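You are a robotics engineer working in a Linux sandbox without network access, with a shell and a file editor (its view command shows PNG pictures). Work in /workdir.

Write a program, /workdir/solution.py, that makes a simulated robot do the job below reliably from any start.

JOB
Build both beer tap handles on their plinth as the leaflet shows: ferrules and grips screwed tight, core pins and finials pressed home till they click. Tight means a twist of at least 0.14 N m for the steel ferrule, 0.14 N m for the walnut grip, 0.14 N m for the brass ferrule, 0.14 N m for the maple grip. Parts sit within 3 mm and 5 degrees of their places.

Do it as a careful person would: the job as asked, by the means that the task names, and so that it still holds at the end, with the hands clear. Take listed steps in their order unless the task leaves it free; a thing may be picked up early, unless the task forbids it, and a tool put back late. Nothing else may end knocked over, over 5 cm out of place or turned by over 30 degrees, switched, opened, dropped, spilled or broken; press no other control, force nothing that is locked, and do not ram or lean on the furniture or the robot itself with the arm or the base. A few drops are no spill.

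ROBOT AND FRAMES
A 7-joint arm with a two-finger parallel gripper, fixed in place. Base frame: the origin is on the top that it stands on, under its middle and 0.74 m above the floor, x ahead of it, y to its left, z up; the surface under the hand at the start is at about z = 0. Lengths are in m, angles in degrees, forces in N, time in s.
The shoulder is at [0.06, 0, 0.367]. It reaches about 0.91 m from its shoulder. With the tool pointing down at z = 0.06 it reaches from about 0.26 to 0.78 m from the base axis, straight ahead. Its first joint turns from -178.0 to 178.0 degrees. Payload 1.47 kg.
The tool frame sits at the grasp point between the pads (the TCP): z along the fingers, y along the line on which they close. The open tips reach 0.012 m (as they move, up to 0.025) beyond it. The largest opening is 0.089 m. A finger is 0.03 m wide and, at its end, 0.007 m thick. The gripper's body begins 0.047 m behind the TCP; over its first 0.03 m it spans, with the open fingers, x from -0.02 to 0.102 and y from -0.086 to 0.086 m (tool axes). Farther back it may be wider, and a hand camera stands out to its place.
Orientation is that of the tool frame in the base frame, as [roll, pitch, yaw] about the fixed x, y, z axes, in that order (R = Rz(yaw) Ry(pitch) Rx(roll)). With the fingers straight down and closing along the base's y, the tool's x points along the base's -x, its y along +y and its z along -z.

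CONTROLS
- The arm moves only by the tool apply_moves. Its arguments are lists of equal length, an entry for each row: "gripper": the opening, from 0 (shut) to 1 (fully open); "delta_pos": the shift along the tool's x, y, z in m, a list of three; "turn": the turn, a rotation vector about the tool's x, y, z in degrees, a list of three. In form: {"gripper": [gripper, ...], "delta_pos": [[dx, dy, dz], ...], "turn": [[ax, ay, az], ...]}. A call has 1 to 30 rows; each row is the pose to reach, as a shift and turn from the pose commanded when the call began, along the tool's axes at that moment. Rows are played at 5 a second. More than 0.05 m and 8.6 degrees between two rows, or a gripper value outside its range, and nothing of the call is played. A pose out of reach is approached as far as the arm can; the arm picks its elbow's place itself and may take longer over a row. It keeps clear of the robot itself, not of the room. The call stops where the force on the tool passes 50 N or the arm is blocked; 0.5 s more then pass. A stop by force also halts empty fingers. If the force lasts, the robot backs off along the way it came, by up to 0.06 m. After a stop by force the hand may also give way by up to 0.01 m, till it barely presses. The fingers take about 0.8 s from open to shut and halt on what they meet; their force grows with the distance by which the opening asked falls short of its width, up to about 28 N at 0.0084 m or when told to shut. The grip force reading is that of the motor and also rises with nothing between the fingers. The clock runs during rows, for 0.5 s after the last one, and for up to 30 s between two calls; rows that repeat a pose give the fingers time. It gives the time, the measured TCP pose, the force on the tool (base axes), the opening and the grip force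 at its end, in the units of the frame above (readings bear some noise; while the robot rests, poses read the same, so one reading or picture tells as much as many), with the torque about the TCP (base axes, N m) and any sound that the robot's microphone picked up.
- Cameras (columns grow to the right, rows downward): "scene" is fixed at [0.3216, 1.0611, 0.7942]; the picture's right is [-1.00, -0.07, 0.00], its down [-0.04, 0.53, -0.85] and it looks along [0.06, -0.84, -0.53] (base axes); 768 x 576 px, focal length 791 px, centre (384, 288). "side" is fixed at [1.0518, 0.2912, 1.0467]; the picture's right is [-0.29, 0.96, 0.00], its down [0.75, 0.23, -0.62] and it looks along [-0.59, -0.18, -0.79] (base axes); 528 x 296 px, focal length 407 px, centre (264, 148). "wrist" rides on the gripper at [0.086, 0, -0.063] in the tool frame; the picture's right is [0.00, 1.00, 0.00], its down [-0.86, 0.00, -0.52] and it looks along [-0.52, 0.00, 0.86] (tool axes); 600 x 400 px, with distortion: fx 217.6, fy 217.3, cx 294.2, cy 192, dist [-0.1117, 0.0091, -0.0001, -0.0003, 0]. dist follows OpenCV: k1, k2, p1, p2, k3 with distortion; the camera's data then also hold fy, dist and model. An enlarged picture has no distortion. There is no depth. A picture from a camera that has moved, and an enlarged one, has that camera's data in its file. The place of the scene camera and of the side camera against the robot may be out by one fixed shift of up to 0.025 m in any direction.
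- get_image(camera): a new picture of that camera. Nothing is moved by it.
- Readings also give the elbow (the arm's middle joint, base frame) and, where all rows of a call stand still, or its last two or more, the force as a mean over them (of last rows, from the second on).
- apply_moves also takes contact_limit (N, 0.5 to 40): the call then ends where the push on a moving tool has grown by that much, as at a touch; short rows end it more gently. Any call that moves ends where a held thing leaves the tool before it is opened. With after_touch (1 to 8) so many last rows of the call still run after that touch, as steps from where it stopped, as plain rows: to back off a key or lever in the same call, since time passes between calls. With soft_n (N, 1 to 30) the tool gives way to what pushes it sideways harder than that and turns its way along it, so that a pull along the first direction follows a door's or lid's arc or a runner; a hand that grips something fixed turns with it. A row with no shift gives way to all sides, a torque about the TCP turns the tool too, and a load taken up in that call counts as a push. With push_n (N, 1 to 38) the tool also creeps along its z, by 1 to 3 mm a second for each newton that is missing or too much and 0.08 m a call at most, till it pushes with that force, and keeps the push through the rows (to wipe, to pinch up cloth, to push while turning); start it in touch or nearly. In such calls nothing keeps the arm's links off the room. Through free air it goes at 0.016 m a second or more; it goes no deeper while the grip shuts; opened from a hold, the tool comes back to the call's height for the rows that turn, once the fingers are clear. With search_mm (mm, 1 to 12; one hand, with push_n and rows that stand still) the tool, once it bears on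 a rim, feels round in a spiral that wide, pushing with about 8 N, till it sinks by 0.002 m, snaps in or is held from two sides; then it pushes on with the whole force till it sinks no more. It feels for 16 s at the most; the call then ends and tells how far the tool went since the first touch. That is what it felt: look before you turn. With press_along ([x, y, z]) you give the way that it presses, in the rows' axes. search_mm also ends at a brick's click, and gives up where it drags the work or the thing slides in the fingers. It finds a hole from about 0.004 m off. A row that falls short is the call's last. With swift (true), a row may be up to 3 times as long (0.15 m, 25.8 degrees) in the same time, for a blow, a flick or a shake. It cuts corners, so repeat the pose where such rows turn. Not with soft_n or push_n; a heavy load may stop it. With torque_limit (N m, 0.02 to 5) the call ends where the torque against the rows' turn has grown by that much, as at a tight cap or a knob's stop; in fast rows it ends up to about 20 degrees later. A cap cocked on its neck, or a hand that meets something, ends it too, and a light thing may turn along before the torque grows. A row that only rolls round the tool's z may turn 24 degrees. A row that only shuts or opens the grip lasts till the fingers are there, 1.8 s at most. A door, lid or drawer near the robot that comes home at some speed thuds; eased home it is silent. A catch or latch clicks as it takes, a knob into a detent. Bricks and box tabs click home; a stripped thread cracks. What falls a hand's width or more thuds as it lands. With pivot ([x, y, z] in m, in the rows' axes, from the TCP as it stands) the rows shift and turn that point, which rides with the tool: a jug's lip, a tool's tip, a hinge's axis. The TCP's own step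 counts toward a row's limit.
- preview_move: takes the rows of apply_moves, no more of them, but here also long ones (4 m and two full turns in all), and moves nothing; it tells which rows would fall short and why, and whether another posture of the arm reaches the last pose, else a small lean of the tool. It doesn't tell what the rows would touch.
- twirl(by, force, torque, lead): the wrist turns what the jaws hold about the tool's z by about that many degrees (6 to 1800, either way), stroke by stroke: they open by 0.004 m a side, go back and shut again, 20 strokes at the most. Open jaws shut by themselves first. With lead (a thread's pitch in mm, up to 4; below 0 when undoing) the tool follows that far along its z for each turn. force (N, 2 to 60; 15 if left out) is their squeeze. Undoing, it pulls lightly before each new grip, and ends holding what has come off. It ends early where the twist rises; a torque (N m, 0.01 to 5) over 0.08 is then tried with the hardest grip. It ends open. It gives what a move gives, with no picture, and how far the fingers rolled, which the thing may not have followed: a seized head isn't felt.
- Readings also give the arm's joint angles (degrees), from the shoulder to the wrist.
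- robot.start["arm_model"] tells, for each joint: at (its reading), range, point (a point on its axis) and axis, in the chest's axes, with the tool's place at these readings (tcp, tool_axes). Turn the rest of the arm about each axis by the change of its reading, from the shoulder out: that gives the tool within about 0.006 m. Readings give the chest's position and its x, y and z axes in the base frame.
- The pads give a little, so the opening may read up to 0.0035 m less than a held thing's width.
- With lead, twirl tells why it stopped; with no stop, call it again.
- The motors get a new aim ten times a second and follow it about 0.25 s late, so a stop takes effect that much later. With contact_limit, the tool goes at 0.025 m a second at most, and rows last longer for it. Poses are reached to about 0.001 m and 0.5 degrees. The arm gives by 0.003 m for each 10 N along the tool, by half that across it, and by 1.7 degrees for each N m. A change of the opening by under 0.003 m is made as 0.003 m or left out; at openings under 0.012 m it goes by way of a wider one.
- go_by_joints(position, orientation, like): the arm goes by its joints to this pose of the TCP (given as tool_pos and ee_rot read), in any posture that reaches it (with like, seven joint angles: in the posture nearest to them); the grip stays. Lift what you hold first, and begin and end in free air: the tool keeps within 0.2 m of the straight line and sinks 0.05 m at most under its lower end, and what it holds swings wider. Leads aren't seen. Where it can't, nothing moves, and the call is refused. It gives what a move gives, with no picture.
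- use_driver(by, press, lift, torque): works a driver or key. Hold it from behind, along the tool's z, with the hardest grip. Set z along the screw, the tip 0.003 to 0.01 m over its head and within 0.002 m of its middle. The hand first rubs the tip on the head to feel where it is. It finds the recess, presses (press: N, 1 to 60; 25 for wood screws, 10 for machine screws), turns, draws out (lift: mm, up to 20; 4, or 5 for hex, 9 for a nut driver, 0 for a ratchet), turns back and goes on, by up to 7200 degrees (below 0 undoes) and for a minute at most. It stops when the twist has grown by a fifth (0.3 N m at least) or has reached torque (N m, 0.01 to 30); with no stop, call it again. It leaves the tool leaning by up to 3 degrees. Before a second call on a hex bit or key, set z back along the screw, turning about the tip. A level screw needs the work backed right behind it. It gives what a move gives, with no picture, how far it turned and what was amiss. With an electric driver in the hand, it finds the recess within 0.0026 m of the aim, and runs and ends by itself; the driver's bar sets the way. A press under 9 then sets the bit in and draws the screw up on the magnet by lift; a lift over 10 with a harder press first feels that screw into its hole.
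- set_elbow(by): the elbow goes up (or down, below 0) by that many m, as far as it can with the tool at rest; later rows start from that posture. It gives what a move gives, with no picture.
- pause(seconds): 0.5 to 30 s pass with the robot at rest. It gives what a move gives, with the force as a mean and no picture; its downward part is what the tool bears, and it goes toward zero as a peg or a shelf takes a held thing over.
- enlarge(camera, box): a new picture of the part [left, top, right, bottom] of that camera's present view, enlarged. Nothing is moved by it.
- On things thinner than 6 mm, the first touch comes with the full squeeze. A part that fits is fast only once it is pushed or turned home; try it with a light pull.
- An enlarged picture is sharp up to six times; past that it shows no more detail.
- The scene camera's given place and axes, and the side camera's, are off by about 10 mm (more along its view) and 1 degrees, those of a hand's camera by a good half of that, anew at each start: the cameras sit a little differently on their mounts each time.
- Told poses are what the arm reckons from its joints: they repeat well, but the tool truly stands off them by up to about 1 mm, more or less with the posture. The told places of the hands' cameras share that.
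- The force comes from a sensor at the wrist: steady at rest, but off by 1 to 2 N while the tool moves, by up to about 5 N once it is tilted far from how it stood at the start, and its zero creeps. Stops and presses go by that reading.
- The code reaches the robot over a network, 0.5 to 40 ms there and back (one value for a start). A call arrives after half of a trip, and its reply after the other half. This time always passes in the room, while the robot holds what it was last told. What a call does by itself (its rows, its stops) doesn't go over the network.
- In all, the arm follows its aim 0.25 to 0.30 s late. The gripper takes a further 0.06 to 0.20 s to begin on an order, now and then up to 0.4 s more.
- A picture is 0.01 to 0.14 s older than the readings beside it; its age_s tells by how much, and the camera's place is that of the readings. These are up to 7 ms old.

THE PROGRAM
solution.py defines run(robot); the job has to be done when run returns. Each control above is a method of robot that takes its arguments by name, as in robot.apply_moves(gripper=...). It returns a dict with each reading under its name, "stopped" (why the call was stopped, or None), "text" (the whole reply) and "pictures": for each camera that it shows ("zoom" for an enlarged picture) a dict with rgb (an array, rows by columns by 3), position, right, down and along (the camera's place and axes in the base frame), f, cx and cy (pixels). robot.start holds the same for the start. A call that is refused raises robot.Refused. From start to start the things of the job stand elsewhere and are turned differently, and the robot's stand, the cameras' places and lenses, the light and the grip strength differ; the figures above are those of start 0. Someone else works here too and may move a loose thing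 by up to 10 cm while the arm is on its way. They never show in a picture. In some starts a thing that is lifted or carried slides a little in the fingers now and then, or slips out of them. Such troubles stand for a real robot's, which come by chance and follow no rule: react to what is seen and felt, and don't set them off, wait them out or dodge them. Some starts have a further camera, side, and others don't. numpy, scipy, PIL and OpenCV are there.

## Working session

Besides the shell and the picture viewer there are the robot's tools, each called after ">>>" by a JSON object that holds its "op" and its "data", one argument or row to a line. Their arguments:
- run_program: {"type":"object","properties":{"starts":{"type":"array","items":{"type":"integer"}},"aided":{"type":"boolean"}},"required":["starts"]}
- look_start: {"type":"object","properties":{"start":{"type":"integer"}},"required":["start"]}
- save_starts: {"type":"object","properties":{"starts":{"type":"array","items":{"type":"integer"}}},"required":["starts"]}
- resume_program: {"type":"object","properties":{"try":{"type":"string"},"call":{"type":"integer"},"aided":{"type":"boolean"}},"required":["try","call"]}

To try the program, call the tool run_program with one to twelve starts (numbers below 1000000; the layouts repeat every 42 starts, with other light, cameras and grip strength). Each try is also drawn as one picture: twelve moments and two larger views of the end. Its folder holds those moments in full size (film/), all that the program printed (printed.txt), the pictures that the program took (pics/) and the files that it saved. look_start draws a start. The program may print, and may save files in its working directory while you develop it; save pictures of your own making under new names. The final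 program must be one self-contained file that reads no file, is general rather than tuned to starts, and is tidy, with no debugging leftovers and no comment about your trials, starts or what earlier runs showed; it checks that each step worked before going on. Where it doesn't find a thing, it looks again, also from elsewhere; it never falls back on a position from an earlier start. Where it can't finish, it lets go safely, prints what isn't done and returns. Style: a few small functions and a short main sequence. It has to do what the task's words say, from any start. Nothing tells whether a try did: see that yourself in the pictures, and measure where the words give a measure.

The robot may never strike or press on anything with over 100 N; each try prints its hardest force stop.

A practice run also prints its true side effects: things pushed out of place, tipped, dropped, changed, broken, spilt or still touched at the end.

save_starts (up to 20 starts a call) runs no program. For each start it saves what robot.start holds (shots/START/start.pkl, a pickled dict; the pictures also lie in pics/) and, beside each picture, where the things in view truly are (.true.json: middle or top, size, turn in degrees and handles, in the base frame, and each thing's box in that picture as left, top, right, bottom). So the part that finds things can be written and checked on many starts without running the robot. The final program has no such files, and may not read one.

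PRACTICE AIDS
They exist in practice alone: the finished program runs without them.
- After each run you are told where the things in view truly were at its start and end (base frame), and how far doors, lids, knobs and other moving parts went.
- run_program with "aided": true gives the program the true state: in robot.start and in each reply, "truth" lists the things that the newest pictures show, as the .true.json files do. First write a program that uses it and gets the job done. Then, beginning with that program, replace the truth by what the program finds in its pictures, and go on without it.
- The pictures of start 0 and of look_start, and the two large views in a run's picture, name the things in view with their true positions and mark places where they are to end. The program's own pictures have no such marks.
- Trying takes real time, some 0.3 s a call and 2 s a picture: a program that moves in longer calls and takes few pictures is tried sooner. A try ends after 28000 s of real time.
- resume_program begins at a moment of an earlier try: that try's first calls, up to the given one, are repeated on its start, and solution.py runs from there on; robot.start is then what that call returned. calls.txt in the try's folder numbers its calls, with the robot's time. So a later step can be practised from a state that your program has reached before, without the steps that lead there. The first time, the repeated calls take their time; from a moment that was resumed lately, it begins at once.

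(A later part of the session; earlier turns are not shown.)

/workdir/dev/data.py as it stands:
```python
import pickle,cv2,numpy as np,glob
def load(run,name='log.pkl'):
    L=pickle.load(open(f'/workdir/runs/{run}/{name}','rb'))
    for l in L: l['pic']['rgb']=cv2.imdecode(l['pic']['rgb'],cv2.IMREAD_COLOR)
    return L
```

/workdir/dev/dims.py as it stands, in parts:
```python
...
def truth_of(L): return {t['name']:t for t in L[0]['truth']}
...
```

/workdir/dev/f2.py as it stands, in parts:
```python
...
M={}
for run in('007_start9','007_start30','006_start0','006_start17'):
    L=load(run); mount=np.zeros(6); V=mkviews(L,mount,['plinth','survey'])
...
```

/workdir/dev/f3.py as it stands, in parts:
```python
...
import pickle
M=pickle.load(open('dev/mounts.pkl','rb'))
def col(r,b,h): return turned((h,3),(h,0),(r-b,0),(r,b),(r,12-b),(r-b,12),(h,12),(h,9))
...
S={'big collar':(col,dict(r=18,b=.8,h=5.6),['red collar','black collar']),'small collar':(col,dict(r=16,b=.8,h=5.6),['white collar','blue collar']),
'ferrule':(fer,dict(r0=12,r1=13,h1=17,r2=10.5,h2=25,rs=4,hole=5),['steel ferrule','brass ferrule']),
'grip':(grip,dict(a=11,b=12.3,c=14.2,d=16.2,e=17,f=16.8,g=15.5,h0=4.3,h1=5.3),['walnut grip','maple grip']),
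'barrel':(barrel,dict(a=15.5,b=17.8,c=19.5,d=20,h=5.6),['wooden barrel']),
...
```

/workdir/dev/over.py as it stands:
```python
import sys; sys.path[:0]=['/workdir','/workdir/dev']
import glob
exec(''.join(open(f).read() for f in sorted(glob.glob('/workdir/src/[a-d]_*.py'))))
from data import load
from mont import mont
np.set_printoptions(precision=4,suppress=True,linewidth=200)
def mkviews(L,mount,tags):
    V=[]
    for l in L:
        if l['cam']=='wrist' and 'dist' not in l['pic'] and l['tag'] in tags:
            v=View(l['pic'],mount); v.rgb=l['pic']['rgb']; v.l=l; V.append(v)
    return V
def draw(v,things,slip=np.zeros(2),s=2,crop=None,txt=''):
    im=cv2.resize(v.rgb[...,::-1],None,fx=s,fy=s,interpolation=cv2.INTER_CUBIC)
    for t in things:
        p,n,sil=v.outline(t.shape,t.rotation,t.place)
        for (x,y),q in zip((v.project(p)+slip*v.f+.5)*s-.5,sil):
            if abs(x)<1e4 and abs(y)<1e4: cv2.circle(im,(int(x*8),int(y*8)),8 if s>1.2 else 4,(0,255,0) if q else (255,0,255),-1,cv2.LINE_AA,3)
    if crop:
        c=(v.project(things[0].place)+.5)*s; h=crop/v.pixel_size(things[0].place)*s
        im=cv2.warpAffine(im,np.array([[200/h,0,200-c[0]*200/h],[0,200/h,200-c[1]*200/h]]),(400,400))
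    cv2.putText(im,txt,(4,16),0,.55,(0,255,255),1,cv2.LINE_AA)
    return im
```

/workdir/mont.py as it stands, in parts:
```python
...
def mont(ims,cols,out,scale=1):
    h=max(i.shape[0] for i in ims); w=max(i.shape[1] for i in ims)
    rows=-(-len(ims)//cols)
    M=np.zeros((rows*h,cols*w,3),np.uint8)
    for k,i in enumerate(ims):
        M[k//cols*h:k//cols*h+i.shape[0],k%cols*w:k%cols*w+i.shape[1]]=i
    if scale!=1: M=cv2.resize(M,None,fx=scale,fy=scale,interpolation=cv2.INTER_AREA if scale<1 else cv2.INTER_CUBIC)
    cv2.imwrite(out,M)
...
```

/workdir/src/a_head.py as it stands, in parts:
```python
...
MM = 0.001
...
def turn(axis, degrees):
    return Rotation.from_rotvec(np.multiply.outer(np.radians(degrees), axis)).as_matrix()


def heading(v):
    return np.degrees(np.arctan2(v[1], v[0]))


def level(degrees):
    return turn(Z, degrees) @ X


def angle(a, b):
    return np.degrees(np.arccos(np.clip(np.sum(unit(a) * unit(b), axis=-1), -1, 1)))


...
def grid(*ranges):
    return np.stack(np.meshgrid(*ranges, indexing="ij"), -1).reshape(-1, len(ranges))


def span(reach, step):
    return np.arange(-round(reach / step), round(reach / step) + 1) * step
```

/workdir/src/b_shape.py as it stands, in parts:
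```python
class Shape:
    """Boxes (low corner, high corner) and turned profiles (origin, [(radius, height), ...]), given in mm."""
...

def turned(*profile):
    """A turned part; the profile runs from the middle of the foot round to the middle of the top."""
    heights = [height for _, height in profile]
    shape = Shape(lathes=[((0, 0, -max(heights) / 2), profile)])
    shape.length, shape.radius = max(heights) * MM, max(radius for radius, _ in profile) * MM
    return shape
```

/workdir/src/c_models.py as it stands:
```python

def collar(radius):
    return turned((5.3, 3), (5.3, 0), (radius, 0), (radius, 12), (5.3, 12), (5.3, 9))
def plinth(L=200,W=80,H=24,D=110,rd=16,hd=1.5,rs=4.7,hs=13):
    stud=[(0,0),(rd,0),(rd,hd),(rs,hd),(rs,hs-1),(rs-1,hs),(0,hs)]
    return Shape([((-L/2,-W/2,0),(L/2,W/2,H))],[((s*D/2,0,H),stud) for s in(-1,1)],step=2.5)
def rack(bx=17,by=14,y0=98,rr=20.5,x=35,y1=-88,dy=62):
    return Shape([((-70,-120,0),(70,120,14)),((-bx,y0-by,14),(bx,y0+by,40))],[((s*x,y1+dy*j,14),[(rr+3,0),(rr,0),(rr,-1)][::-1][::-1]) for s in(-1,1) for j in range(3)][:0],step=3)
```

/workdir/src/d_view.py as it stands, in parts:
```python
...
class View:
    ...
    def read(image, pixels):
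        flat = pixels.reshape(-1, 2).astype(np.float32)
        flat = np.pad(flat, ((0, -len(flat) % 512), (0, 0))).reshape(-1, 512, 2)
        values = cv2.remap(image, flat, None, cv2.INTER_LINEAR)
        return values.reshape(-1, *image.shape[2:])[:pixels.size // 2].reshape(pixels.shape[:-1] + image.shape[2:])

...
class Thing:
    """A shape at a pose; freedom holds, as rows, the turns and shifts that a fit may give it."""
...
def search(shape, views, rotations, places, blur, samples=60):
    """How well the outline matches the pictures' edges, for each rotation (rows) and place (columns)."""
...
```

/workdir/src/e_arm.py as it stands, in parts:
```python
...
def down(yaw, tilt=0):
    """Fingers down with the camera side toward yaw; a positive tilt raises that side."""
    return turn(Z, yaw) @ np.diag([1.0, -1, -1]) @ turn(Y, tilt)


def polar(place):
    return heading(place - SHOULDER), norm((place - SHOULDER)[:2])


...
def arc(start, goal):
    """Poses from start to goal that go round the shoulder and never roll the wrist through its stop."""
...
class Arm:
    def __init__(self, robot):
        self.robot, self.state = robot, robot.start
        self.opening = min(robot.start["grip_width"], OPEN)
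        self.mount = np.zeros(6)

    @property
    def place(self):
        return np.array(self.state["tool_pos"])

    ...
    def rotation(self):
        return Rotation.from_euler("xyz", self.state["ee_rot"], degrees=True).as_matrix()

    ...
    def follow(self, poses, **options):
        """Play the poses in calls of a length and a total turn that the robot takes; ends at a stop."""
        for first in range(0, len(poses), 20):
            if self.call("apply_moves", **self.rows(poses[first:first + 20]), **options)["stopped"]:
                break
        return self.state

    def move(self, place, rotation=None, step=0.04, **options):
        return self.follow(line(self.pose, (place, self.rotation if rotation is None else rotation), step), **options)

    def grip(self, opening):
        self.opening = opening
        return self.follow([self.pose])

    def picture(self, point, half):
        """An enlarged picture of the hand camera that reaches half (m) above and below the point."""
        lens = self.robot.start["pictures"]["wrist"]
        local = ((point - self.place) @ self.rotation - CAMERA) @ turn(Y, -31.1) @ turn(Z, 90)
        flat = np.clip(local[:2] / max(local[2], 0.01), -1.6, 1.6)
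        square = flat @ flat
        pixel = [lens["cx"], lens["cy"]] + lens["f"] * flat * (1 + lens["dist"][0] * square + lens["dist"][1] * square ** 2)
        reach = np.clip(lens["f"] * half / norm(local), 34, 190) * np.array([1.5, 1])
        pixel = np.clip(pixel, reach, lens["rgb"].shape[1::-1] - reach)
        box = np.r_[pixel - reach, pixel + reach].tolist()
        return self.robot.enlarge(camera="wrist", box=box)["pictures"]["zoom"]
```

View /workdir/v/b.png

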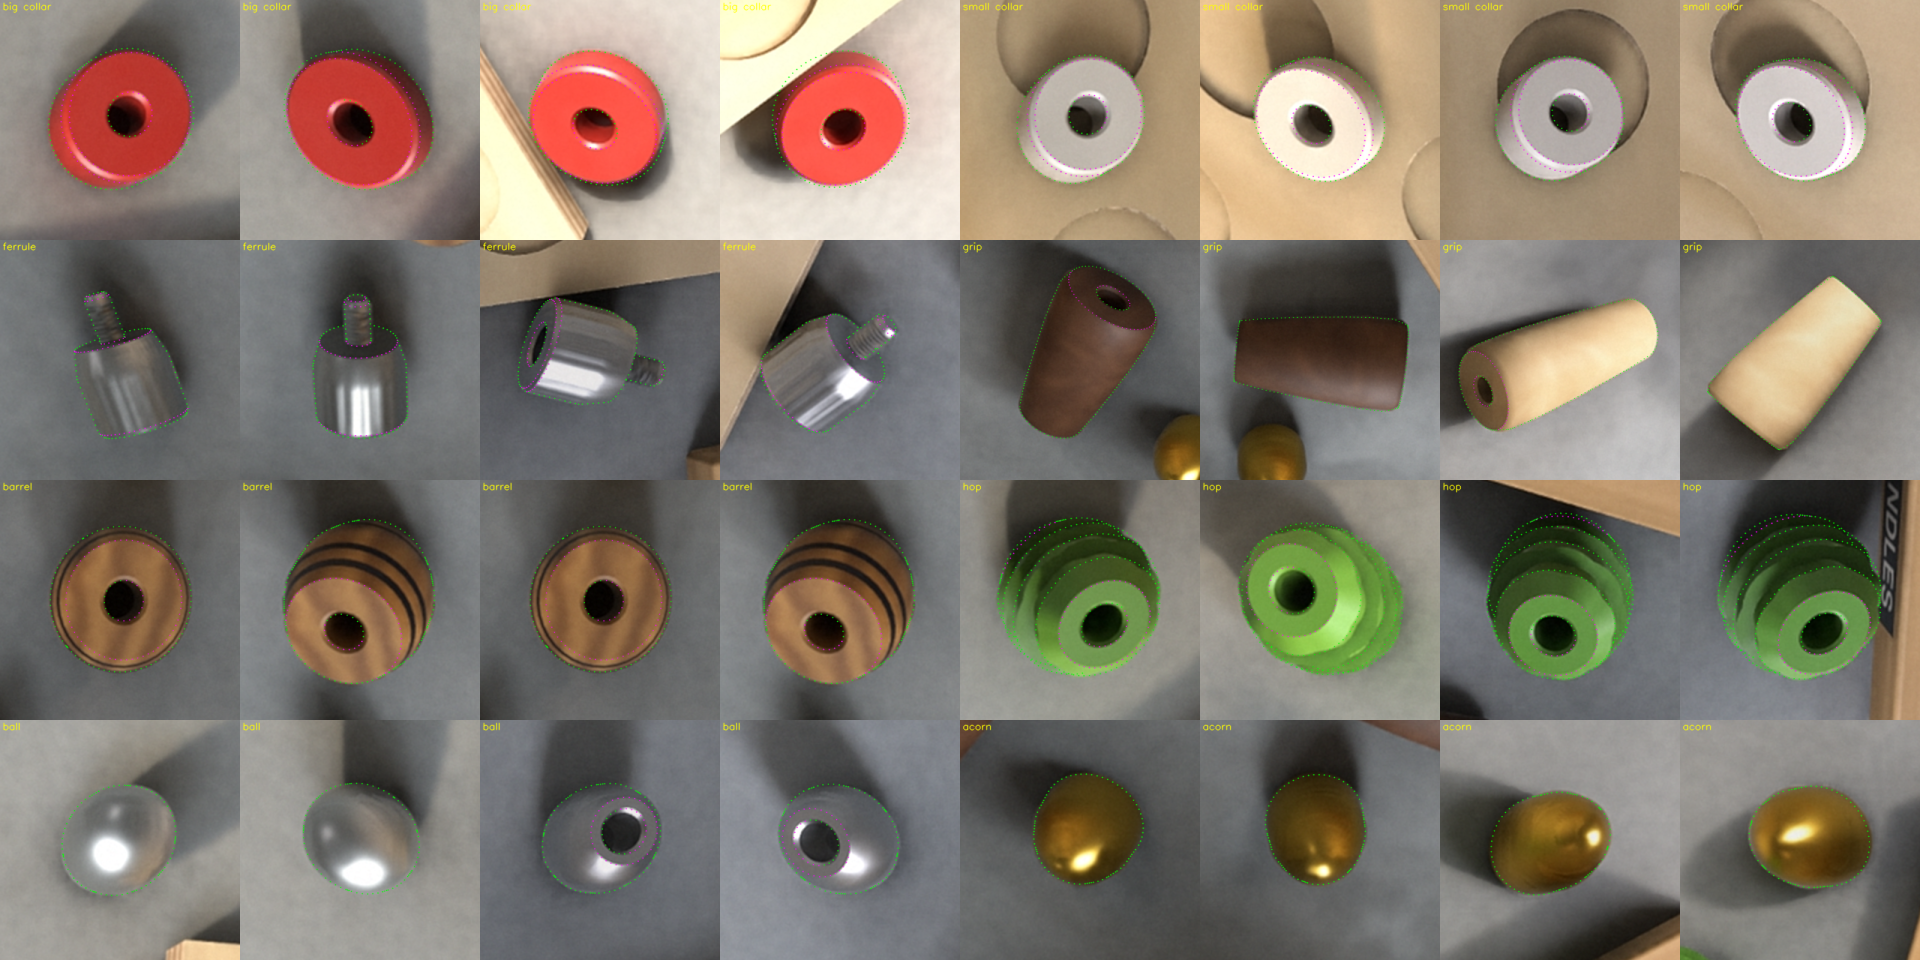

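```bash
cd /workdir; python3 - <<'E'
import re
s=open('src/b_shape.py').read()
i=s.index('def turned'); 
s=s[:i]+'''def turned(*profile):
    """A turned part about its middle; the profile runs from the axis at the foot round to the axis at the top."""
    radii, heights = np.transpose(profile)
    length = heights.min() + heights.max()
    shape = Shape(lathes=[((0, 0, -length / 2), profile)])
    shape.length, shape.radius = length * MM, radii.max() * MM
    return shape
'''
open('src/b_shape.py','w').write(s)
open('src/c_models.py','w').write('''

def bored(*wall):
    return turned((5.7, wall[0][1] + 3), (5.7, wall[0][1]), *wall, (5.7, wall[-1][1]), (5.7, wall[-1][1] - 3))


FERRULE = turned((5.7, 3), (5.7, 0), (12.6, 0), (13, 2), (13, 16.7), (10.8, 24.2), (3.7, 24.2), (3.7, 37), (0, 37))
GRIP = bored((11.3, 0), (13, 10), (14.9, 25), (16.4, 40), (17, 50), (16.9, 57), (15.6, 62))
PIN = turned((0, 0), (4.9, 0), (4.9, 98), (0, 98))
WIDE_COLLAR, SLIM_COLLAR = (bored((radius, 0.3), (radius, 11.7)) for radius in (17.8, 15.8))
BARREL = bored((15.5, 0), (17.6, 6), (19.5, 14), (19.8, 21), (19.5, 28), (17.6, 36), (15.5, 42))
HOP_CONE = bored((15, 0), (19.6, 9), (17.6, 17.3), (20.5, 18.3), (16.9, 25.4), (19.8, 26.4), (13.6, 35.4), (16.6, 36.4),
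                 (12, 42))
BALL = turned((5.7, 3), (5.7, 0), (8.5, 0), *((15 * np.cos(a), 14 + 15 * np.sin(a)) for a in np.radians(range(-45, 91, 15))))
ACORN = turned((5.7, 3), (5.7, 0), (11, 0), (13.6, 4), (14, 9), (13.6, 14), (12.1, 20), (9.6, 25), (5.2, 29.5), (0, 32))
STUD = [(0, 0), (15.3, 0), (15.3, 2), (4.8, 2), (4.8, 16), (0, 16)]
PLINTH = Shape([((-99.8, -39.8, 0), (99.8, 39.8, 21.3)), ((-120, -12, 0), (-100, 12, 2)), ((100, -12, 0), (120, 12, 2))],
               [((side * 52, 0, 22), STUD) for side in (-1, 1)], step=2)
RACK = Shape([((-70, -120, 0), (70, 120, 13.7)), ((-20, 83, 13.7), (20, 113, 39.6))], step=3)
''')
E
cat > dev/f4.py <<'E'
from dims import *
import pickle
M=pickle.load(open('dev/mounts.pkl','rb')); run='007_start9'; L=load(run); T=truth_of(L)
for n,sh in(('steel ferrule',FERRULE),('walnut grip',GRIP),('brass ferrule',FERRULE),('maple grip',GRIP)):
    W=mkviews(L,M[run],[n]); c=np.array(T[n]['centre']); rots=turn(Z,np.arange(0,360,6))@turn(Y,T[n]['tilt']); P=c+grid(span(.003,.001),span(.003,.001),[0])
    sc=search(sh,W,rots,P,.0012); i,j=np.unravel_index(sc.argmax(),sc.shape); t=Thing(n,sh,P[j],rots[i]); fit([t],W,[2,2,1.5,1,1,1])
    print(n,t.place,c,t.axis,heading(t.axis),angle(t.axis,Z),T[n]['tilt'],T[n]['yaw'])
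E
python3 dev/f4.py
```

```text
steel ferrule [0.3005 0.133  0.0115] [0.301 0.132 0.013] [0.9876 0.1568 0.0068] 9.018940960800483 89.61270967514668 90 9.0
walnut grip [0.3128 0.0079 0.0142] [0.314 0.007 0.016] [ 0.1103 -0.9905  0.0821] -83.6458687544979 85.28959360472109 85 40.0
brass ferrule [ 0.086  -0.2609  0.0114] [ 0.087 -0.261  0.013] [0.659  0.7521 0.0042] 48.77364246993205 89.76057917904959 90 48.0
maple grip [ 0.2124 -0.3433  0.0158] [ 0.213 -0.343  0.016] [ 0.6051 -0.792   0.0806] -52.619495557369156 85.37464195399593 85 178.0
```

```bash
cd /workdir; cat > dev/x.py <<'E'

import pickle, time
class Ex(Arm):
    def __init__(s,robot):
        super().__init__(robot); s.f=open('log.txt','w'); s.log=[]; s.n=0
    def say(s,*a): print(*a,file=s.f,flush=True)
    def call(s,c,**k):
        r=super().call(c,**k); s.n+=1
        t=r['text']; extra=[l for l in t.split('\n') if l.split(':')[0] not in('clock','tool_pos','ee_rot','force','ft_torque','grip_width','grasp_force','joint angles','elbow','chest position','chest axes') and not l.startswith('truth')]
        s.say(s.n,c,{a:b for a,b in k.items() if a not in('gripper','delta_pos','turn')},'t',r['clock'],r['tool_pos'],r['ee_rot'],'F',r['force'],'T',r['ft_torque'],'w',r['grip_width'],r['grasp_force'],'|',' ; '.join(extra)[:300])
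        return r
    def go(s,p,R,h=.2):
        p=np.array(p,float)
        if s.place[2]<h: s.move(s.place*[1,1,0]+h*Z)
        s.follow(arc(s.pose,(p*[1,1,0]+max(h,p[2])*Z,R))); s.move(p,R)
    def snap(s,tag,point=None,half=.05,names=()):
        pic=s.picture(s.place if point is None else np.array(point),half); s.n+=1
        s.log.append(dict(tag=tag,cam='wrist',pic=dict(pic,rgb=cv2.imencode('.png',pic['rgb'])[1]),p=s.place,R=s.rotation,w=s.width))
        pickle.dump(s.log,open('log.pkl','wb'))
    def scene(s,tag,point,half=.07,names=()):
        c=s.robot.start['pictures']['scene'] if 'scene' in s.robot.start.get('pictures',{}) else pickle.load(open('/workdir/shots/9/start.pkl','rb'))['pictures']['scene']
        d=np.array(point)-c['position']; z=d@c['along']; u,v=c['cx']+c['f']*d@c['right']/z,c['cy']+c['f']*d@c['down']/z; h=max(48,c['f']*half/z)
        r=s.robot.enlarge(camera='scene',box=[u-h*4/3,v-h,u+h*4/3,v+h]); s.n+=1
        cv2.imwrite(f's_{tag}.png',r['pictures']['zoom']['rgb'][...,::-1])
        for t in r.get('truth',[]):
            if t['name'] in names: s.say('   TRUTH',tag,t['name'],t['centre'],t['foot_top_z'],'tilt',t['tilt'],'yaw',t['yaw'])
def tip(w): return 0.012+np.sqrt(0.055**2-(0.035465-(0.0888-w)/2)**2)-0.042039
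STEEL=np.array([.4154,-.0178,0]); BRASS=np.array([.3418,-.0912,0])
E
cat > dev/x1.py <<'E'
def run(robot):
    a=Ex(robot); a.opening=0
    R=down(45)
    for P,name in(((STEEL+BRASS)/2,'plinth'),(STEEL,'stud')):
        a.go(P+.075*Z,R); a.move(P+.03*Z,contact_limit=3); a.call('pause',seconds=.5); a.say(name,a.place[2]-.0247); a.move(P+.08*Z)
    # stand the ferrule up
    c=np.array([.301,.132,.013]); ax=level(9); foot=c-.0185*ax; t=-22
    R=down(9,t); w=.026
    low=.002+.015*np.sin(np.radians(-t))+tip(w)*np.cos(np.radians(t))
    p=foot+.016*ax+.0*Z; p=p-R[:,2]*(low-p[2])/np.cos(np.radians(t))
    a.opening=.045; a.go(p-.05*R[:,2],R); a.snap('pre',c); a.move(p,contact_limit=5); a.grip(0); a.snap('held',c)
    loc=(foot-a.place)@a.rotation; a.say('foot in tool',loc)
    a.move(a.place+.1*Z); a.snap('held2',a.place)
    S=np.array([.40,.28,0]); R=down(polar(S)[0],90+t)
    a.go(S+.03*Z-R@loc,R); a.scene('air',S+.03*Z,names=['steel ferrule'])
    a.move(S-.003*Z-R@loc,contact_limit=3); a.call('pause',seconds=.5); a.scene('down',S+.03*Z,names=['steel ferrule'])
    a.move(a.place+.001*Z); a.grip(.04); a.scene('rel',S+.03*Z,names=['steel ferrule'])
    a.move(a.place-.04*a.rotation[:,2]); R=down(polar(S)[0]); a.opening=.045
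    a.go(S+.08*Z,R); a.snap('pre2',S+.015*Z); a.move(S+(.006+tip(.026))*Z,contact_limit=5); a.grip(0); a.snap('held3',S+.015*Z)
    R=down(polar(STEEL)[0]); a.go(STEEL+(.048+.006+tip(.026))*Z,R); a.snap('over',STEEL+.04*Z); a.scene('over',STEEL+.05*Z,names=['steel ferrule'])
    a.move(a.place-.03*Z,contact_limit=3); a.call('pause',seconds=.5);a.scene('touch',STEEL+.05*Z,names=['steel ferrule'])
E
cat src/a_head.py src/e_arm.py dev/x.py dev/x1.py > solution.py
```

```text
(no output)
```

>>> {"op": "run_program", "data": {
  "starts": [9],
  "aided": true
}}

```text
start 9: the program ran to its end; ended at 60 s after 46 calls; force stops 1, the hardest at 50 N; side effects: tap ferrule a is still touched; picture: runs/008_start9/film.png
truly, at the start (base frame, m): red collar middle [0.622, 0.19, 0.006], turned 120.0 degrees; white collar middle [0.523, 0.136, 0.02], turned -128.0 degrees; wooden barrel middle [0.367, 0.117, 0.021], turned -123.0 degrees; black collar middle [0.275, -0.218, 0.019], turned -142.0 degrees; blue collar middle [0.454, -0.116, 0.006], turned -14.0 degrees; wooden hop cone middle [0.407, -0.199, 0.021], turned -60.0 degrees; steel ferrule middle [0.301, 0.132, 0.013], turned 9.0 degrees; walnut grip middle [0.314, 0.007, 0.016], turned 40.0 degrees; steel core pin middle [0.605, 0.039, 0.063], turned 45.0 degrees; steel finial middle [0.504, 0.276, 0.015], turned -56.0 degrees; brass ferrule middle [0.087, -0.261, 0.013], turned 48.0 degrees; maple grip middle [0.213, -0.343, 0.016], turned 178.0 degrees; brass core pin middle [0.287, -0.289, 0.063], turned 36.0 degrees; brass finial middle [0.262, 0.016, 0.016], turned 116.0 degrees; barrel handle rack middle [0.535, 0.108, 0.02], turned -135.0 degrees; tap handle leaflet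 middle [0.578, -0.231, 0.133], turned -133.0 degrees
truly, at the end (base frame, m): red collar middle [0.622, 0.19, 0.006], turned 120.0 degrees; white collar middle [0.523, 0.136, 0.02], turned -128.0 degrees; wooden barrel middle [0.367, 0.117, 0.021], turned -123.0 degrees; black collar middle [0.275, -0.218, 0.019], turned -142.0 degrees; blue collar middle [0.454, -0.116, 0.006], turned -14.0 degrees; wooden hop cone middle [0.407, -0.199, 0.021], turned -60.0 degrees; steel ferrule middle [0.416, -0.018, 0.048], turned -169.0 degrees; walnut grip middle [0.314, 0.007, 0.016], turned 40.0 degrees; steel core pin middle [0.605, 0.039, 0.063], turned 45.0 degrees; steel finial middle [0.504, 0.276, 0.015], turned -56.0 degrees; brass ferrule middle [0.087, -0.261, 0.013], turned 48.0 degrees; maple grip middle [0.213, -0.343, 0.016], turned 178.0 degrees; brass core pin middle [0.287, -0.289, 0.063], turned 36.0 degrees; brass finial middle [0.262, 0.016, 0.016], turned 116.0 degrees; barrel handle rack middle [0.535, 0.108, 0.02], turned -135.0 degrees; tap handle leaflet middle [0.578, -0.231, 0.133], turned -133.0 degrees
```

```bash
cd /workdir; R=$(ls -d runs/*_start9 | tail -1); echo $R; cut -c1-330 $R/log.txt | grep -v "apply_moves {} .*| *$" ; python3 - $R <<'E'
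import sys,glob,os; sys.path[:0]=['dev','.']
from data import *; from mont import mont
R=sys.argv[1]; L=load(R[5:])
mont([l['pic']['rgb'][...,::-1] for l in L]+[cv2.resize(cv2.imread(f),(528,396),interpolation=cv2.INTER_AREA) for f in sorted(glob.glob(R+'/s_*.png'),key=os.path.getmtime)],4,'v/a.png',.7)
E
```

```text
runs/008_start9
1 apply_moves {} t 4.0 [0.3786, -0.0547, 0.2001] [-179.8, 0.1, 45.1] F [0.1, -0.3, 0.2] T [0.04, 0.01, 0.0] w 0.0 22.7 | joints allow a turn about the tool's z of: [230.0, -170.0]
2 apply_moves {} t 5.7 [0.3795, -0.055, 0.0743] [179.9, -0.1, 45.0] F [0.4, -0.4, -0.2] T [0.04, 0.07, 0.0] w 0.0 22.9 | joints allow a turn about the tool's z of: [280.0, -170.0]
3 apply_moves {'contact_limit': 3} t 7.8 [0.3782, -0.0543, 0.0463] [179.9, -0.1, 45.0] F [-0.2, 0.8, 1.7] T [-0.05, 0.04, 0.01] w 0.0 22.7 | joints allow a turn about the tool's z of: [280.0, -170.0] ; stopped in row 2: the force on the tool changed by as much as was asked; the commanded pose now lies on the row's line, as far a
4 pause {'seconds': 0.5} t 8.8 [0.3782, -0.0543, 0.0463] [179.9, -0.1, 45.0] F [-0.4, 0.3, 0.7] T [-0.06, 0.01, 0.0] w 0.0 23.1 | mean force: [-0.39, 0.23, 0.95]
plinth 0.0216
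5 apply_moves {} t 9.6 [0.3788, -0.0543, 0.0808] [179.8, -0.2, 44.9] F [-0.2, 0.4, 0.0] T [-0.06, -0.03, 0.01] w 0.0 22.6 | joints allow a turn about the tool's z of: [280.0, -170.0]
6 apply_moves {} t 11.4 [0.3791, -0.0545, 0.1993] [179.8, -0.2, 45.0] F [-0.2, -0.1, 0.0] T [0.02, -0.03, 0.01] w 0.0 22.2 | joints allow a turn about the tool's z of: [230.0, -170.0]
7 apply_moves {} t 12.4 [0.4161, -0.0175, 0.1998] [179.9, 0.2, 45.0] F [0.0, 0.2, 0.0] T [-0.03, 0.0, 0.01] w 0.0 23.4 | joints allow a turn about the tool's z of: [220.0, -170.0]
8 apply_moves {} t 13.8 [0.4153, -0.0176, 0.075] [-179.8, 0.2, 45.1] F [0.2, 0.3, 0.2] T [-0.05, 0.01, 0.01] w 0.0 22.8 | joints allow a turn about the tool's z of: [270.0, -180.0]
9 apply_moves {'contact_limit': 3} t 15.2 [0.4146, -0.0181, 0.0615] [-179.9, 0.1, 45.0] F [0.2, 0.4, 0.1] T [-0.04, 0.01, 0.0] w 0.0 22.7 | joints allow a turn about the tool's z of: [270.0, -180.0] ; stops so far: 1, the hardest at 50 N ; stopped in row 1: the force on the tool passed its limit at 50 N (the readings are from af
10 pause {'seconds': 0.5} t 16.2 [0.4144, -0.0181, 0.0615] [-179.9, 0.1, 45.0] F [0.3, 0.4, 0.0] T [-0.07, 0.03, 0.0] w 0.0 22.8 | mean force: [0.14, 0.2, 0.18] ; stops so far: 1, the hardest at 50 N
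stud 0.0368
11 apply_moves {} t 16.9 [0.4152, -0.0181, 0.08] [-179.9, 0.1, 45.0] F [0.2, 0.1, -0.5] T [-0.02, 0.02, 0.0] w 0.0 22.7 | joints allow a turn about the tool's z of: [270.0, -180.0] ; stops so far: 1, the hardest at 50 N
12 apply_moves {} t 18.4 [0.4158, -0.0179, 0.1995] [-179.8, 0.1, 45.1] F [0.3, -0.1, 0.4] T [0.0, 0.04, -0.01] w 0.0456 0.0 | joints allow a turn about the tool's z of: [220.0, -170.0] ; stops so far: 1, the hardest at 50 N
13 apply_moves {} t 20.7 [0.3244, 0.136, 0.2002] [-179.8, 22.0, 8.8] F [-1.1, -0.9, 0.5] T [0.11, -0.19, -0.04] w 0.0456 0.0 | joints allow a turn about the tool's z of: [160.0, -240.0] ; stops so far: 1, the hardest at 50 N
14 apply_moves {} t 22.1 [0.3237, 0.1351, 0.0767] [179.8, 22.0, 8.8] F [-1.5, -0.8, 0.6] T [0.1, -0.23, -0.02] w 0.0456 0.1 | joints allow a turn about the tool's z of: [210.0, -180.0] ; stops so far: 1, the hardest at 50 N
16 apply_moves {'contact_limit': 5} t 24.7 [0.3054, 0.1322, 0.0305] [179.8, 22.0, 9.2] F [-1.5, -1.0, 0.6] T [0.13, -0.23, -0.03] w 0.0456 0.1 | joints allow a turn about the tool's z of: [210.0, -230.0] ; stops so far: 1, the hardest at 50 N
17 apply_moves {} t 25.8 [0.3053, 0.1321, 0.0304] [179.8, 22.0, 9.2] F [-1.4, -0.8, 0.8] T [0.1, -0.21, -0.02] w 0.0258 27.9 | mean force: [-1.28, -0.78, 0.74] ; joints allow a turn about the tool's z of: [210.0, -230.0] ; stops so far: 1, the hardest at 50 N
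foot in tool [-0.01458507 -0.00073943  0.02465682]
19 apply_moves {} t 27.1 [0.306, 0.1329, 0.1315] [179.8, 21.9, 9.2] F [-1.3, -0.6, -0.1] T [0.08, -0.24, -0.02] w 0.0258 28.1 | joints allow a turn about the tool's z of: [200.0, -180.0] ; stops so far: 1, the hardest at 50 N
21 apply_moves {} t 28.0 [0.306, 0.1331, 0.1991] [179.7, 22.0, 9.2] F [-1.3, -0.9, -0.7] T [0.12, -0.19, -0.04] w 0.0258 27.7 | joints allow a turn about the tool's z of: [160.0, -250.0] ; stops so far: 1, the hardest at 50 N
22 apply_moves {} t 31.6 [0.3876, 0.2673, 0.2009] [-179.2, -67.9, 38.8] F [3.2, 0.3, -1.1] T [-0.01, 0.14, 0.24] w 0.0258 27.8 | joints allow a turn about the tool's z of: [290.0, -270.0] ; stops so far: 1, the hardest at 50 N
23 apply_moves {} t 35.5 [0.3874, 0.269, 0.053] [179.1, -68.2, 40.1] F [3.4, 0.3, -0.8] T [-0.03, 0.19, 0.26] w 0.0255 28.0 | joints allow a turn about the tool's z of: [120.0, -20.0] ; stops so far: 1, the hardest at 50 N
   TRUTH air steel ferrule [0.401, 0.28, 0.049] [0.03, 0.068] tilt 1 yaw -134.0
25 apply_moves {'contact_limit': 3} t 37.6 [0.3873, 0.2688, 0.0232] [179.2, -68.3, 40.0] F [3.3, 0.7, 0.7] T [0.01, 0.21, 0.28] w 0.0255 27.7 | joints allow a turn about the tool's z of: [130.0, -10.0] ; stops so far: 1, the hardest at 50 N ; stopped in row 1: the force on the tool changed by as much as was asked; the commanded 
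26 pause {'seconds': 0.5} t 38.6 [0.3873, 0.2688, 0.0233] [179.2, -68.3, 40.0] F [3.6, 0.5, 0.6] T [0.01, 0.2, 0.29] w 0.0255 28.2 | mean force: [3.53, 0.63, 0.48] ; stops so far: 1, the hardest at 50 N
   TRUTH down steel ferrule [0.4, 0.28, 0.02] [0.001, 0.038] tilt 1 yaw -134.0
28 apply_moves {} t 39.5 [0.3871, 0.2687, 0.0238] [179.1, -68.2, 40.1] F [3.5, 0.3, -0.9] T [-0.02, 0.18, 0.27] w 0.0255 27.7 | joints allow a turn about the tool's z of: [130.0, -10.0] ; stops so far: 1, the hardest at 50 N
29 apply_moves {} t 41.4 [0.3865, 0.2679, 0.0239] [179.1, -68.2, 40.1] F [3.4, 0.2, -0.1] T [0.0, 0.15, 0.27] w 0.0405 0.0 | mean force: [3.43, 0.34, -0.15] ; joints allow a turn about the tool's z of: [120.0, -10.0] ; stops so far: 1, the hardest at 50 N
   TRUTH rel steel ferrule [0.401, 0.28, 0.019] [0.0, 0.037] tilt 0 yaw -133.0
31 apply_moves {} t 42.2 [0.3578, 0.2447, 0.0387] [179.1, -68.1, 40.1] F [3.6, 0.6, -0.5] T [0.01, 0.12, 0.24] w 0.0405 0.0 | joints allow a turn about the tool's z of: [110.0, -20.0] ; stops so far: 1, the hardest at 50 N
32 apply_moves {} t 44.0 [0.3586, 0.2442, 0.2002] [179.1, -68.1, 40.1] F [3.1, 0.3, 0.0] T [-0.01, 0.14, 0.23] w 0.0452 0.1 | joints allow a turn about the tool's z of: [120.0, -20.0] ; stops so far: 1, the hardest at 50 N
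33 apply_moves {} t 46.3 [0.4001, 0.2792, 0.2003] [180.0, 0.0, 39.4] F [0.4, -0.1, 0.0] T [0.02, 0.05, 0.01] w 0.0452 0.0 | joints allow a turn about the tool's z of: [50.0, -350.0] ; stops so far: 1, the hardest at 50 N
34 apply_moves {} t 47.7 [0.3998, 0.2806, 0.0789] [180.0, 0.0, 39.4] F [0.1, -0.2, 0.0] T [0.03, 0.01, 0.0] w 0.0452 0.0 | joints allow a turn about the tool's z of: [50.0, -350.0] ; stops so far: 1, the hardest at 50 N
36 apply_moves {'contact_limit': 5} t 50.2 [0.3995, 0.2807, 0.0307] [-179.9, 0.0, 39.4] F [-0.1, -0.1, 0.0] T [0.02, -0.02, 0.0] w 0.0452 0.1 | joints allow a turn about the tool's z of: [50.0, -350.0] ; stops so far: 1, the hardest at 50 N
37 apply_moves {} t 51.6 [0.3994, 0.2807, 0.0311] [-179.9, 0.0, 39.4] F [-0.2, 0.3, 0.3] T [-0.01, 0.01, 0.0] w 0.0255 27.6 | mean force: [-0.16, -0.07, 0.25] ; joints allow a turn about the tool's z of: [50.0, -350.0] ; stops so far: 1, the hardest at 50 N
39 apply_moves {} t 53.2 [0.3997, 0.2806, 0.2006] [-179.9, 0.0, 39.5] F [-0.1, 0.2, -0.8] T [-0.03, -0.03, 0.0] w 0.0255 27.9 | joints allow a turn about the tool's z of: [50.0, -350.0] ; stops so far: 1, the hardest at 50 N
40 apply_moves {} t 55.5 [0.4155, -0.0179, 0.1997] [-180.0, 0.0, -2.9] F [0.2, -0.1, -0.7] T [0.01, 0.02, 0.0] w 0.0255 28.2 | joints allow a turn about the tool's z of: [60.0, -350.0] ; stops so far: 1, the hardest at 50 N
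41 apply_moves {} t 56.9 [0.4156, -0.0184, 0.0785] [179.9, 0.0, -2.9] F [-0.2, 0.0, -0.6] T [0.0, -0.03, 0.01] w 0.0252 28.0 | joints allow a turn about the tool's z of: [60.0, -350.0] ; stops so far: 1, the hardest at 50 N
   TRUTH over steel ferrule [0.416, -0.018, 0.066] [0.047, 0.084] tilt 0 yaw -169.0
44 apply_moves {'contact_limit': 3} t 58.7 [0.4161, -0.0179, 0.0601] [-180.0, 0.0, -2.8] F [0.2, 0.2, 0.8] T [0.03, -0.01, 0.02] w 0.0252 27.3 | joints allow a turn about the tool's z of: [60.0, -350.0] ; stops so far: 1, the hardest at 50 N ; stopped in row 1: the force on the tool changed by as much as was asked; the commanded
45 pause {'seconds': 0.5} t 59.7 [0.4161, -0.0179, 0.0601] [-180.0, -0.1, -2.8] F [2.4, -0.4, -0.3] T [0.04, -0.04, 0.01] w 0.0252 27.7 | mean force: [1.66, 0.01, -0.01] ; stops so far: 1, the hardest at 50 N
   TRUTH touch steel ferrule [0.416, -0.018, 0.048] [0.029, 0.066] tilt 0 yaw -169.0
```

View /workdir/v/a.png

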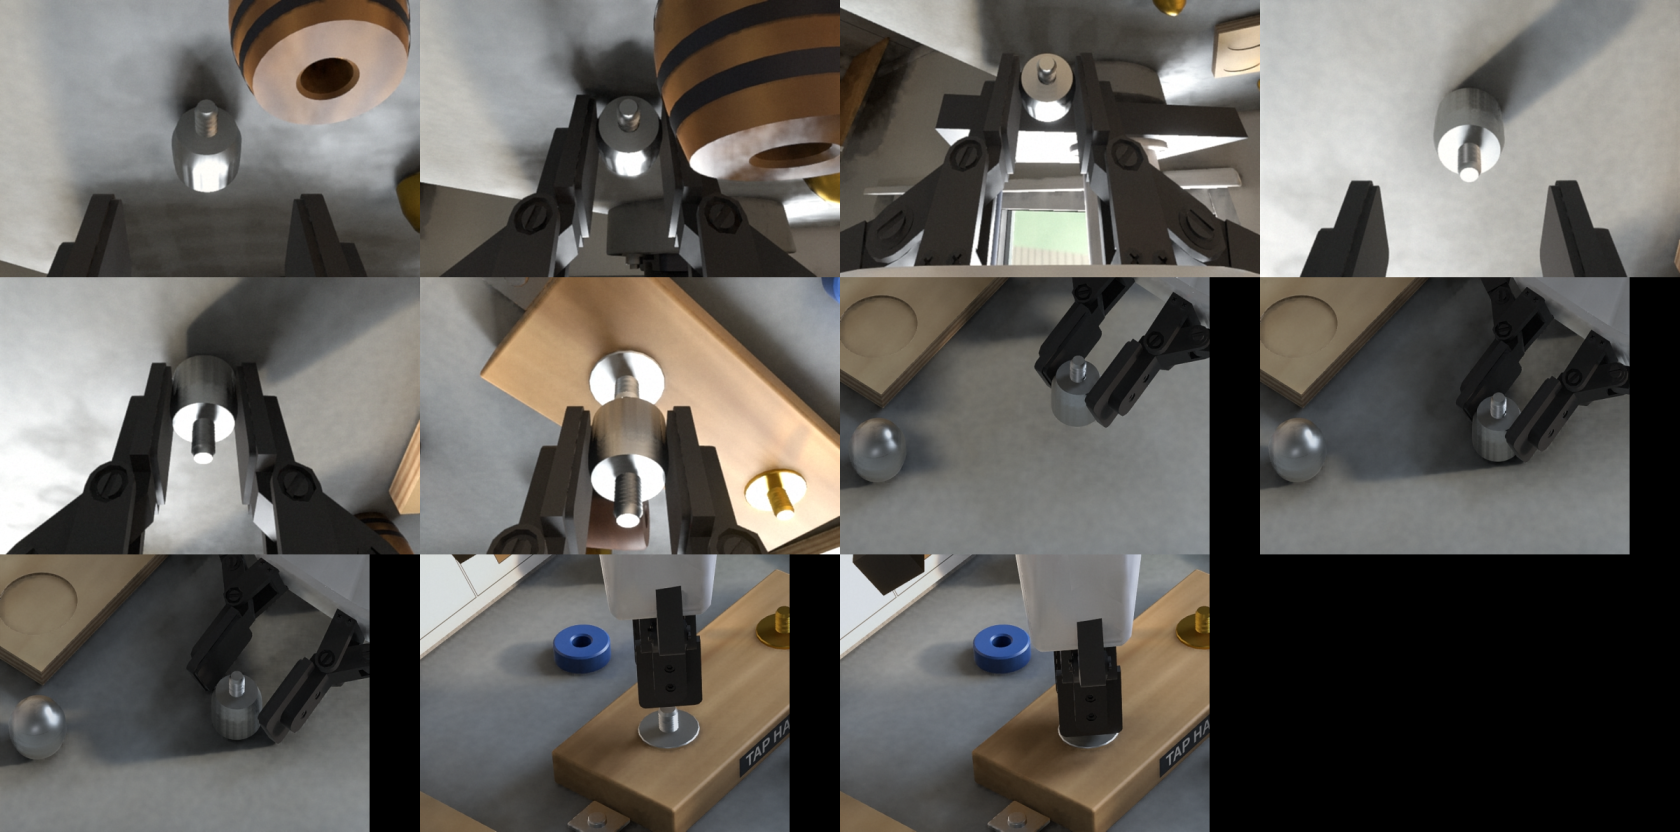

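```bash
cd /workdir; python3 - <<'E'
s=open('src/e_arm.py').read()
s=s.replace('''        self.mount = np.zeros(6)
''','''        self.lens, self.mount = robot.start["pictures"]["wrist"], np.zeros(6)
''').replace('''lens = self.robot.start["pictures"]["wrist"]''','lens = self.lens')
open('src/e_arm.py','w').write(s)
s=open('dev/x.py').read()
s=s.replace("        super().__init__(robot);","        robot.start['pictures']={'wrist':dict(f=217.6,cx=294.2,cy=192,dist=[-.1117,.0091],rgb=np.zeros((400,600,3))),'scene':SC}\n        super().__init__(robot);")
s=s.replace("c=s.robot.start['pictures']['scene'] if 'scene' in s.robot.start.get('pictures',{}) else pickle.load(open('/workdir/shots/9/start.pkl','rb'))['pictures']['scene']","c=SC")
import pickle,numpy as np
c=pickle.load(open('shots/9/start.pkl','rb'))['pictures']['scene']
s+='SC={k:np.array(v) for k,v in %r.items()}\n'%{k:np.array(v).tolist() for k,v in c.items() if k in('position','right','down','along','f','cx','cy')}
s=s.replace("""if l.split(':')[0] not in('clock',""","""if l.split(':')[0] not in("joints allow a turn about the tool's z of",'stops so far','clock',""").replace("'w',r['grip_width']","'q',np.round(r['joint angles']).astype(int).tolist(),'w',r['grip_width']").replace('[:300]','[:600]')
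open('dev/x.py','w').write(s)
E
cat > dev/show.sh <<'E'
R=$(ls -d runs/* | tail -1); echo $R; grep -v "apply_moves {} .*| *$" $R/log.txt | cut -c1-${1:-700}; python3 - $R <<'F'
import sys,glob,os; sys.path[:0]=['dev','.']
from data import *; from mont import mont
R=sys.argv[1]; L=load(R[5:]) if os.path.exists(R+'/log.pkl') else []
mont([l['pic']['rgb'][...,::-1] for l in L]+[cv2.resize(cv2.imread(f),(528,396),interpolation=cv2.INTER_AREA) for f in sorted(glob.glob(R+'/s_*.png'))],4,'v/a.png',.7)
F
E
cat > dev/x2.py <<'E'
def run(robot):
    a=Ex(robot); a.opening=0; N=['steel ferrule']
    a.follow([a.pose]*2,push_n=5,search_mm=3); a.scene('0',STEEL+.05*Z,names=N)
    a.call('twirl',by=360,force=15,torque=.2,lead=1.5); a.scene('1',STEEL+.05*Z,names=N)
    for k in range(3):
        r=a.call('twirl',by=1800,force=15,torque=.2,lead=1.5); a.scene(f'2{k}',STEEL+.05*Z,names=N)
        if 'twist' in r['text']: break
E
cat src/a_head.py src/e_arm.py dev/x.py dev/x2.py > solution.py
```

```text
(no output)
```

>>> {"op": "resume_program", "data": {
  "try": "008_start9",
  "call": 46,
  "aided": true
}}

```text
start 9: the program ran to its end; ended at 149 s after 6 calls; force stops 1, the hardest at 50 N; side effects: none; picture: runs/009_start9/film.png
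truly, at the start (base frame, m): red collar middle [0.622, 0.19, 0.006], turned 120.0 degrees; white collar middle [0.523, 0.136, 0.02], turned -128.0 degrees; wooden barrel middle [0.367, 0.117, 0.021], turned -123.0 degrees; black collar middle [0.275, -0.218, 0.019], turned -142.0 degrees; blue collar middle [0.454, -0.116, 0.006], turned -14.0 degrees; wooden hop cone middle [0.407, -0.199, 0.021], turned -60.0 degrees; steel ferrule middle [0.301, 0.132, 0.013], turned 9.0 degrees; walnut grip middle [0.314, 0.007, 0.016], turned 40.0 degrees; steel core pin middle [0.605, 0.039, 0.063], turned 45.0 degrees; steel finial middle [0.504, 0.276, 0.015], turned -56.0 degrees; brass ferrule middle [0.087, -0.261, 0.013], turned 48.0 degrees; maple grip middle [0.213, -0.343, 0.016], turned 178.0 degrees; brass core pin middle [0.287, -0.289, 0.063], turned 36.0 degrees; brass finial middle [0.262, 0.016, 0.016], turned 116.0 degrees; barrel handle rack middle [0.535, 0.108, 0.02], turned -135.0 degrees; tap handle leaflet middle [0.578, -0.231, 0.133], turned -133.0 degrees
truly, at the end (base frame, m): red collar middle [0.622, 0.19, 0.006], turned 120.0 degrees; white collar middle [0.523, 0.136, 0.02], turned -128.0 degrees; wooden barrel middle [0.367, 0.117, 0.021], turned -123.0 degrees; black collar middle [0.275, -0.218, 0.019], turned -142.0 degrees; blue collar middle [0.454, -0.116, 0.006], turned -14.0 degrees; wooden hop cone middle [0.407, -0.199, 0.021], turned -60.0 degrees; steel ferrule middle [0.416, -0.018, 0.043], turned -167.0 degrees; walnut grip middle [0.314, 0.007, 0.016], turned 40.0 degrees; steel core pin middle [0.605, 0.039, 0.063], turned 45.0 degrees; steel finial middle [0.504, 0.276, 0.015], turned -56.0 degrees; brass ferrule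 middle [0.087, -0.261, 0.013], turned 48.0 degrees; maple grip middle [0.213, -0.343, 0.016], turned 178.0 degrees; brass core pin middle [0.287, -0.289, 0.063], turned 36.0 degrees; brass finial middle [0.262, 0.016, 0.016], turned 116.0 degrees; barrel handle rack middle [0.535, 0.108, 0.02], turned -135.0 degrees; tap handle leaflet middle [0.578, -0.231, 0.133], turned -133.0 degrees
```

```bash
cd /workdir; bash dev/show.sh
```

```text
runs/009_start9
1 apply_moves {'push_n': 5, 'search_mm': 3} t 64.8 [0.4164, -0.0177, 0.06] [179.9, 0.4, -3.0] F [0.0, 0.0, 0.6] T [-0.03, 0.05, 0.0] q [49, 67, -70, 128, -98, -61, 110] w 0.0252 28.1 | mean force: [0.79, 0.15, 4.35] ; the tool went since the first touch: [0.0002, 0.0, 0.0] ; stopped in row 2: it sank and bears again, or is held from two sides; the commanded pose is now the measured one
   TRUTH 0 steel ferrule [0.416, -0.018, 0.048] [0.029, 0.066] tilt 0 yaw -169.0
3 twirl {'by': 360, 'force': 15, 'torque': 0.2, 'lead': 1.5} t 92.3 [0.4166, -0.0178, 0.0583] [-179.6, 0.5, -3.2] F [-0.2, 0.0, -0.1] T [-0.01, -0.04, 0.0] q [43, 57, -62, 127, -106, -51, 114] w 0.0388 0.1 | mean force: [-0.09, -0.12, -0.14] ; fingers rolled: 360.0 ; strokes: 3
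   TRUTH 1 steel ferrule [0.416, -0.018, 0.046] [0.027, 0.064] tilt 0 yaw -169.0
5 twirl {'by': 1800, 'force': 15, 'torque': 0.2, 'lead': 1.5} t 149.4 [0.4169, -0.0177, 0.0554] [-179.3, 0.4, 58.1] F [-0.3, 0.2, 0.2] T [-0.04, -0.04, 0.01] q [35, 48, -52, 125, -118, -41, 61] w 0.0388 0.1 | mean force: [-0.16, 0.04, 0.05] ; fingers rolled: 708.0 ; strokes: 6 ; stopped: the twist at the wrist rose to the torque asked for
   TRUTH 20 steel ferrule [0.416, -0.018, 0.043] [0.024, 0.061] tilt 0 yaw -167.0
```

```bash
cd /workdir; cat > dev/x2.py <<'E'
def run(robot):
    a=Ex(robot); N=['steel ferrule']; a.grip(0); a.call('pause',seconds=1)
    def roll(d): 
        r=a.call('apply_moves',gripper=[0]*3,delta_pos=[[0,0,0]]*3,turn=[[0,0,d]]*3)
    def tr(tag):
        r=robot.get_image(camera='scene'); a.say('TRUTH',[(t['yaw'],t['foot_top_z']) for t in r['truth'] if t['name'] in N])
    tr('')
    for k in range(14):
        roll(1 if k<4 else 5)
        if k%3==0: tr('')
    tr('')
    for k in range(12): roll(-1.5)
    tr('')
E
cat src/a_head.py src/e_arm.py dev/x.py dev/x2.py > solution.py
```

```text
(no output)
```

>>> {"op": "resume_program", "data": {
  "try": "009_start9",
  "call": 52,
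  "aided": true
}}

```text
start 9: the program ran to its end; ended at 183 s after 36 calls; force stops 0; side effects: tap ferrule a is still touched; picture: runs/010_start9/film.png
truly, at the start (base frame, m): red collar middle [0.622, 0.19, 0.006], turned 120.0 degrees; white collar middle [0.523, 0.136, 0.02], turned -128.0 degrees; wooden barrel middle [0.367, 0.117, 0.021], turned -123.0 degrees; black collar middle [0.275, -0.218, 0.019], turned -142.0 degrees; blue collar middle [0.454, -0.116, 0.006], turned -14.0 degrees; wooden hop cone middle [0.407, -0.199, 0.021], turned -60.0 degrees; steel ferrule middle [0.301, 0.132, 0.013], turned 9.0 degrees; walnut grip middle [0.314, 0.007, 0.016], turned 40.0 degrees; steel core pin middle [0.605, 0.039, 0.063], turned 45.0 degrees; steel finial middle [0.504, 0.276, 0.015], turned -56.0 degrees; brass ferrule middle [0.087, -0.261, 0.013], turned 48.0 degrees; maple grip middle [0.213, -0.343, 0.016], turned 178.0 degrees; brass core pin middle [0.287, -0.289, 0.063], turned 36.0 degrees; brass finial middle [0.262, 0.016, 0.016], turned 116.0 degrees; barrel handle rack middle [0.535, 0.108, 0.02], turned -135.0 degrees; tap handle leaflet middle [0.578, -0.231, 0.133], turned -133.0 degrees
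truly, at the end (base frame, m): red collar middle [0.622, 0.19, 0.006], turned 120.0 degrees; white collar middle [0.523, 0.136, 0.02], turned -128.0 degrees; wooden barrel middle [0.367, 0.117, 0.021], turned -123.0 degrees; black collar middle [0.275, -0.218, 0.019], turned -142.0 degrees; blue collar middle [0.454, -0.116, 0.006], turned -14.0 degrees; wooden hop cone middle [0.407, -0.199, 0.021], turned -60.0 degrees; steel ferrule middle [0.416, -0.018, 0.043], turned -152.0 degrees; walnut grip middle [0.314, 0.007, 0.016], turned 40.0 degrees; steel core pin middle [0.605, 0.039, 0.063], turned 45.0 degrees; steel finial middle [0.504, 0.276, 0.015], turned -56.0 degrees; brass ferrule middle [0.087, -0.261, 0.013], turned 48.0 degrees; maple grip middle [0.213, -0.343, 0.016], turned 178.0 degrees; brass core pin middle [0.287, -0.289, 0.063], turned 36.0 degrees; brass finial middle [0.262, 0.016, 0.016], turned 116.0 degrees; barrel handle rack middle [0.535, 0.108, 0.02], turned -135.0 degrees; tap handle leaflet middle [0.578, -0.231, 0.133], turned -133.0 degrees
```

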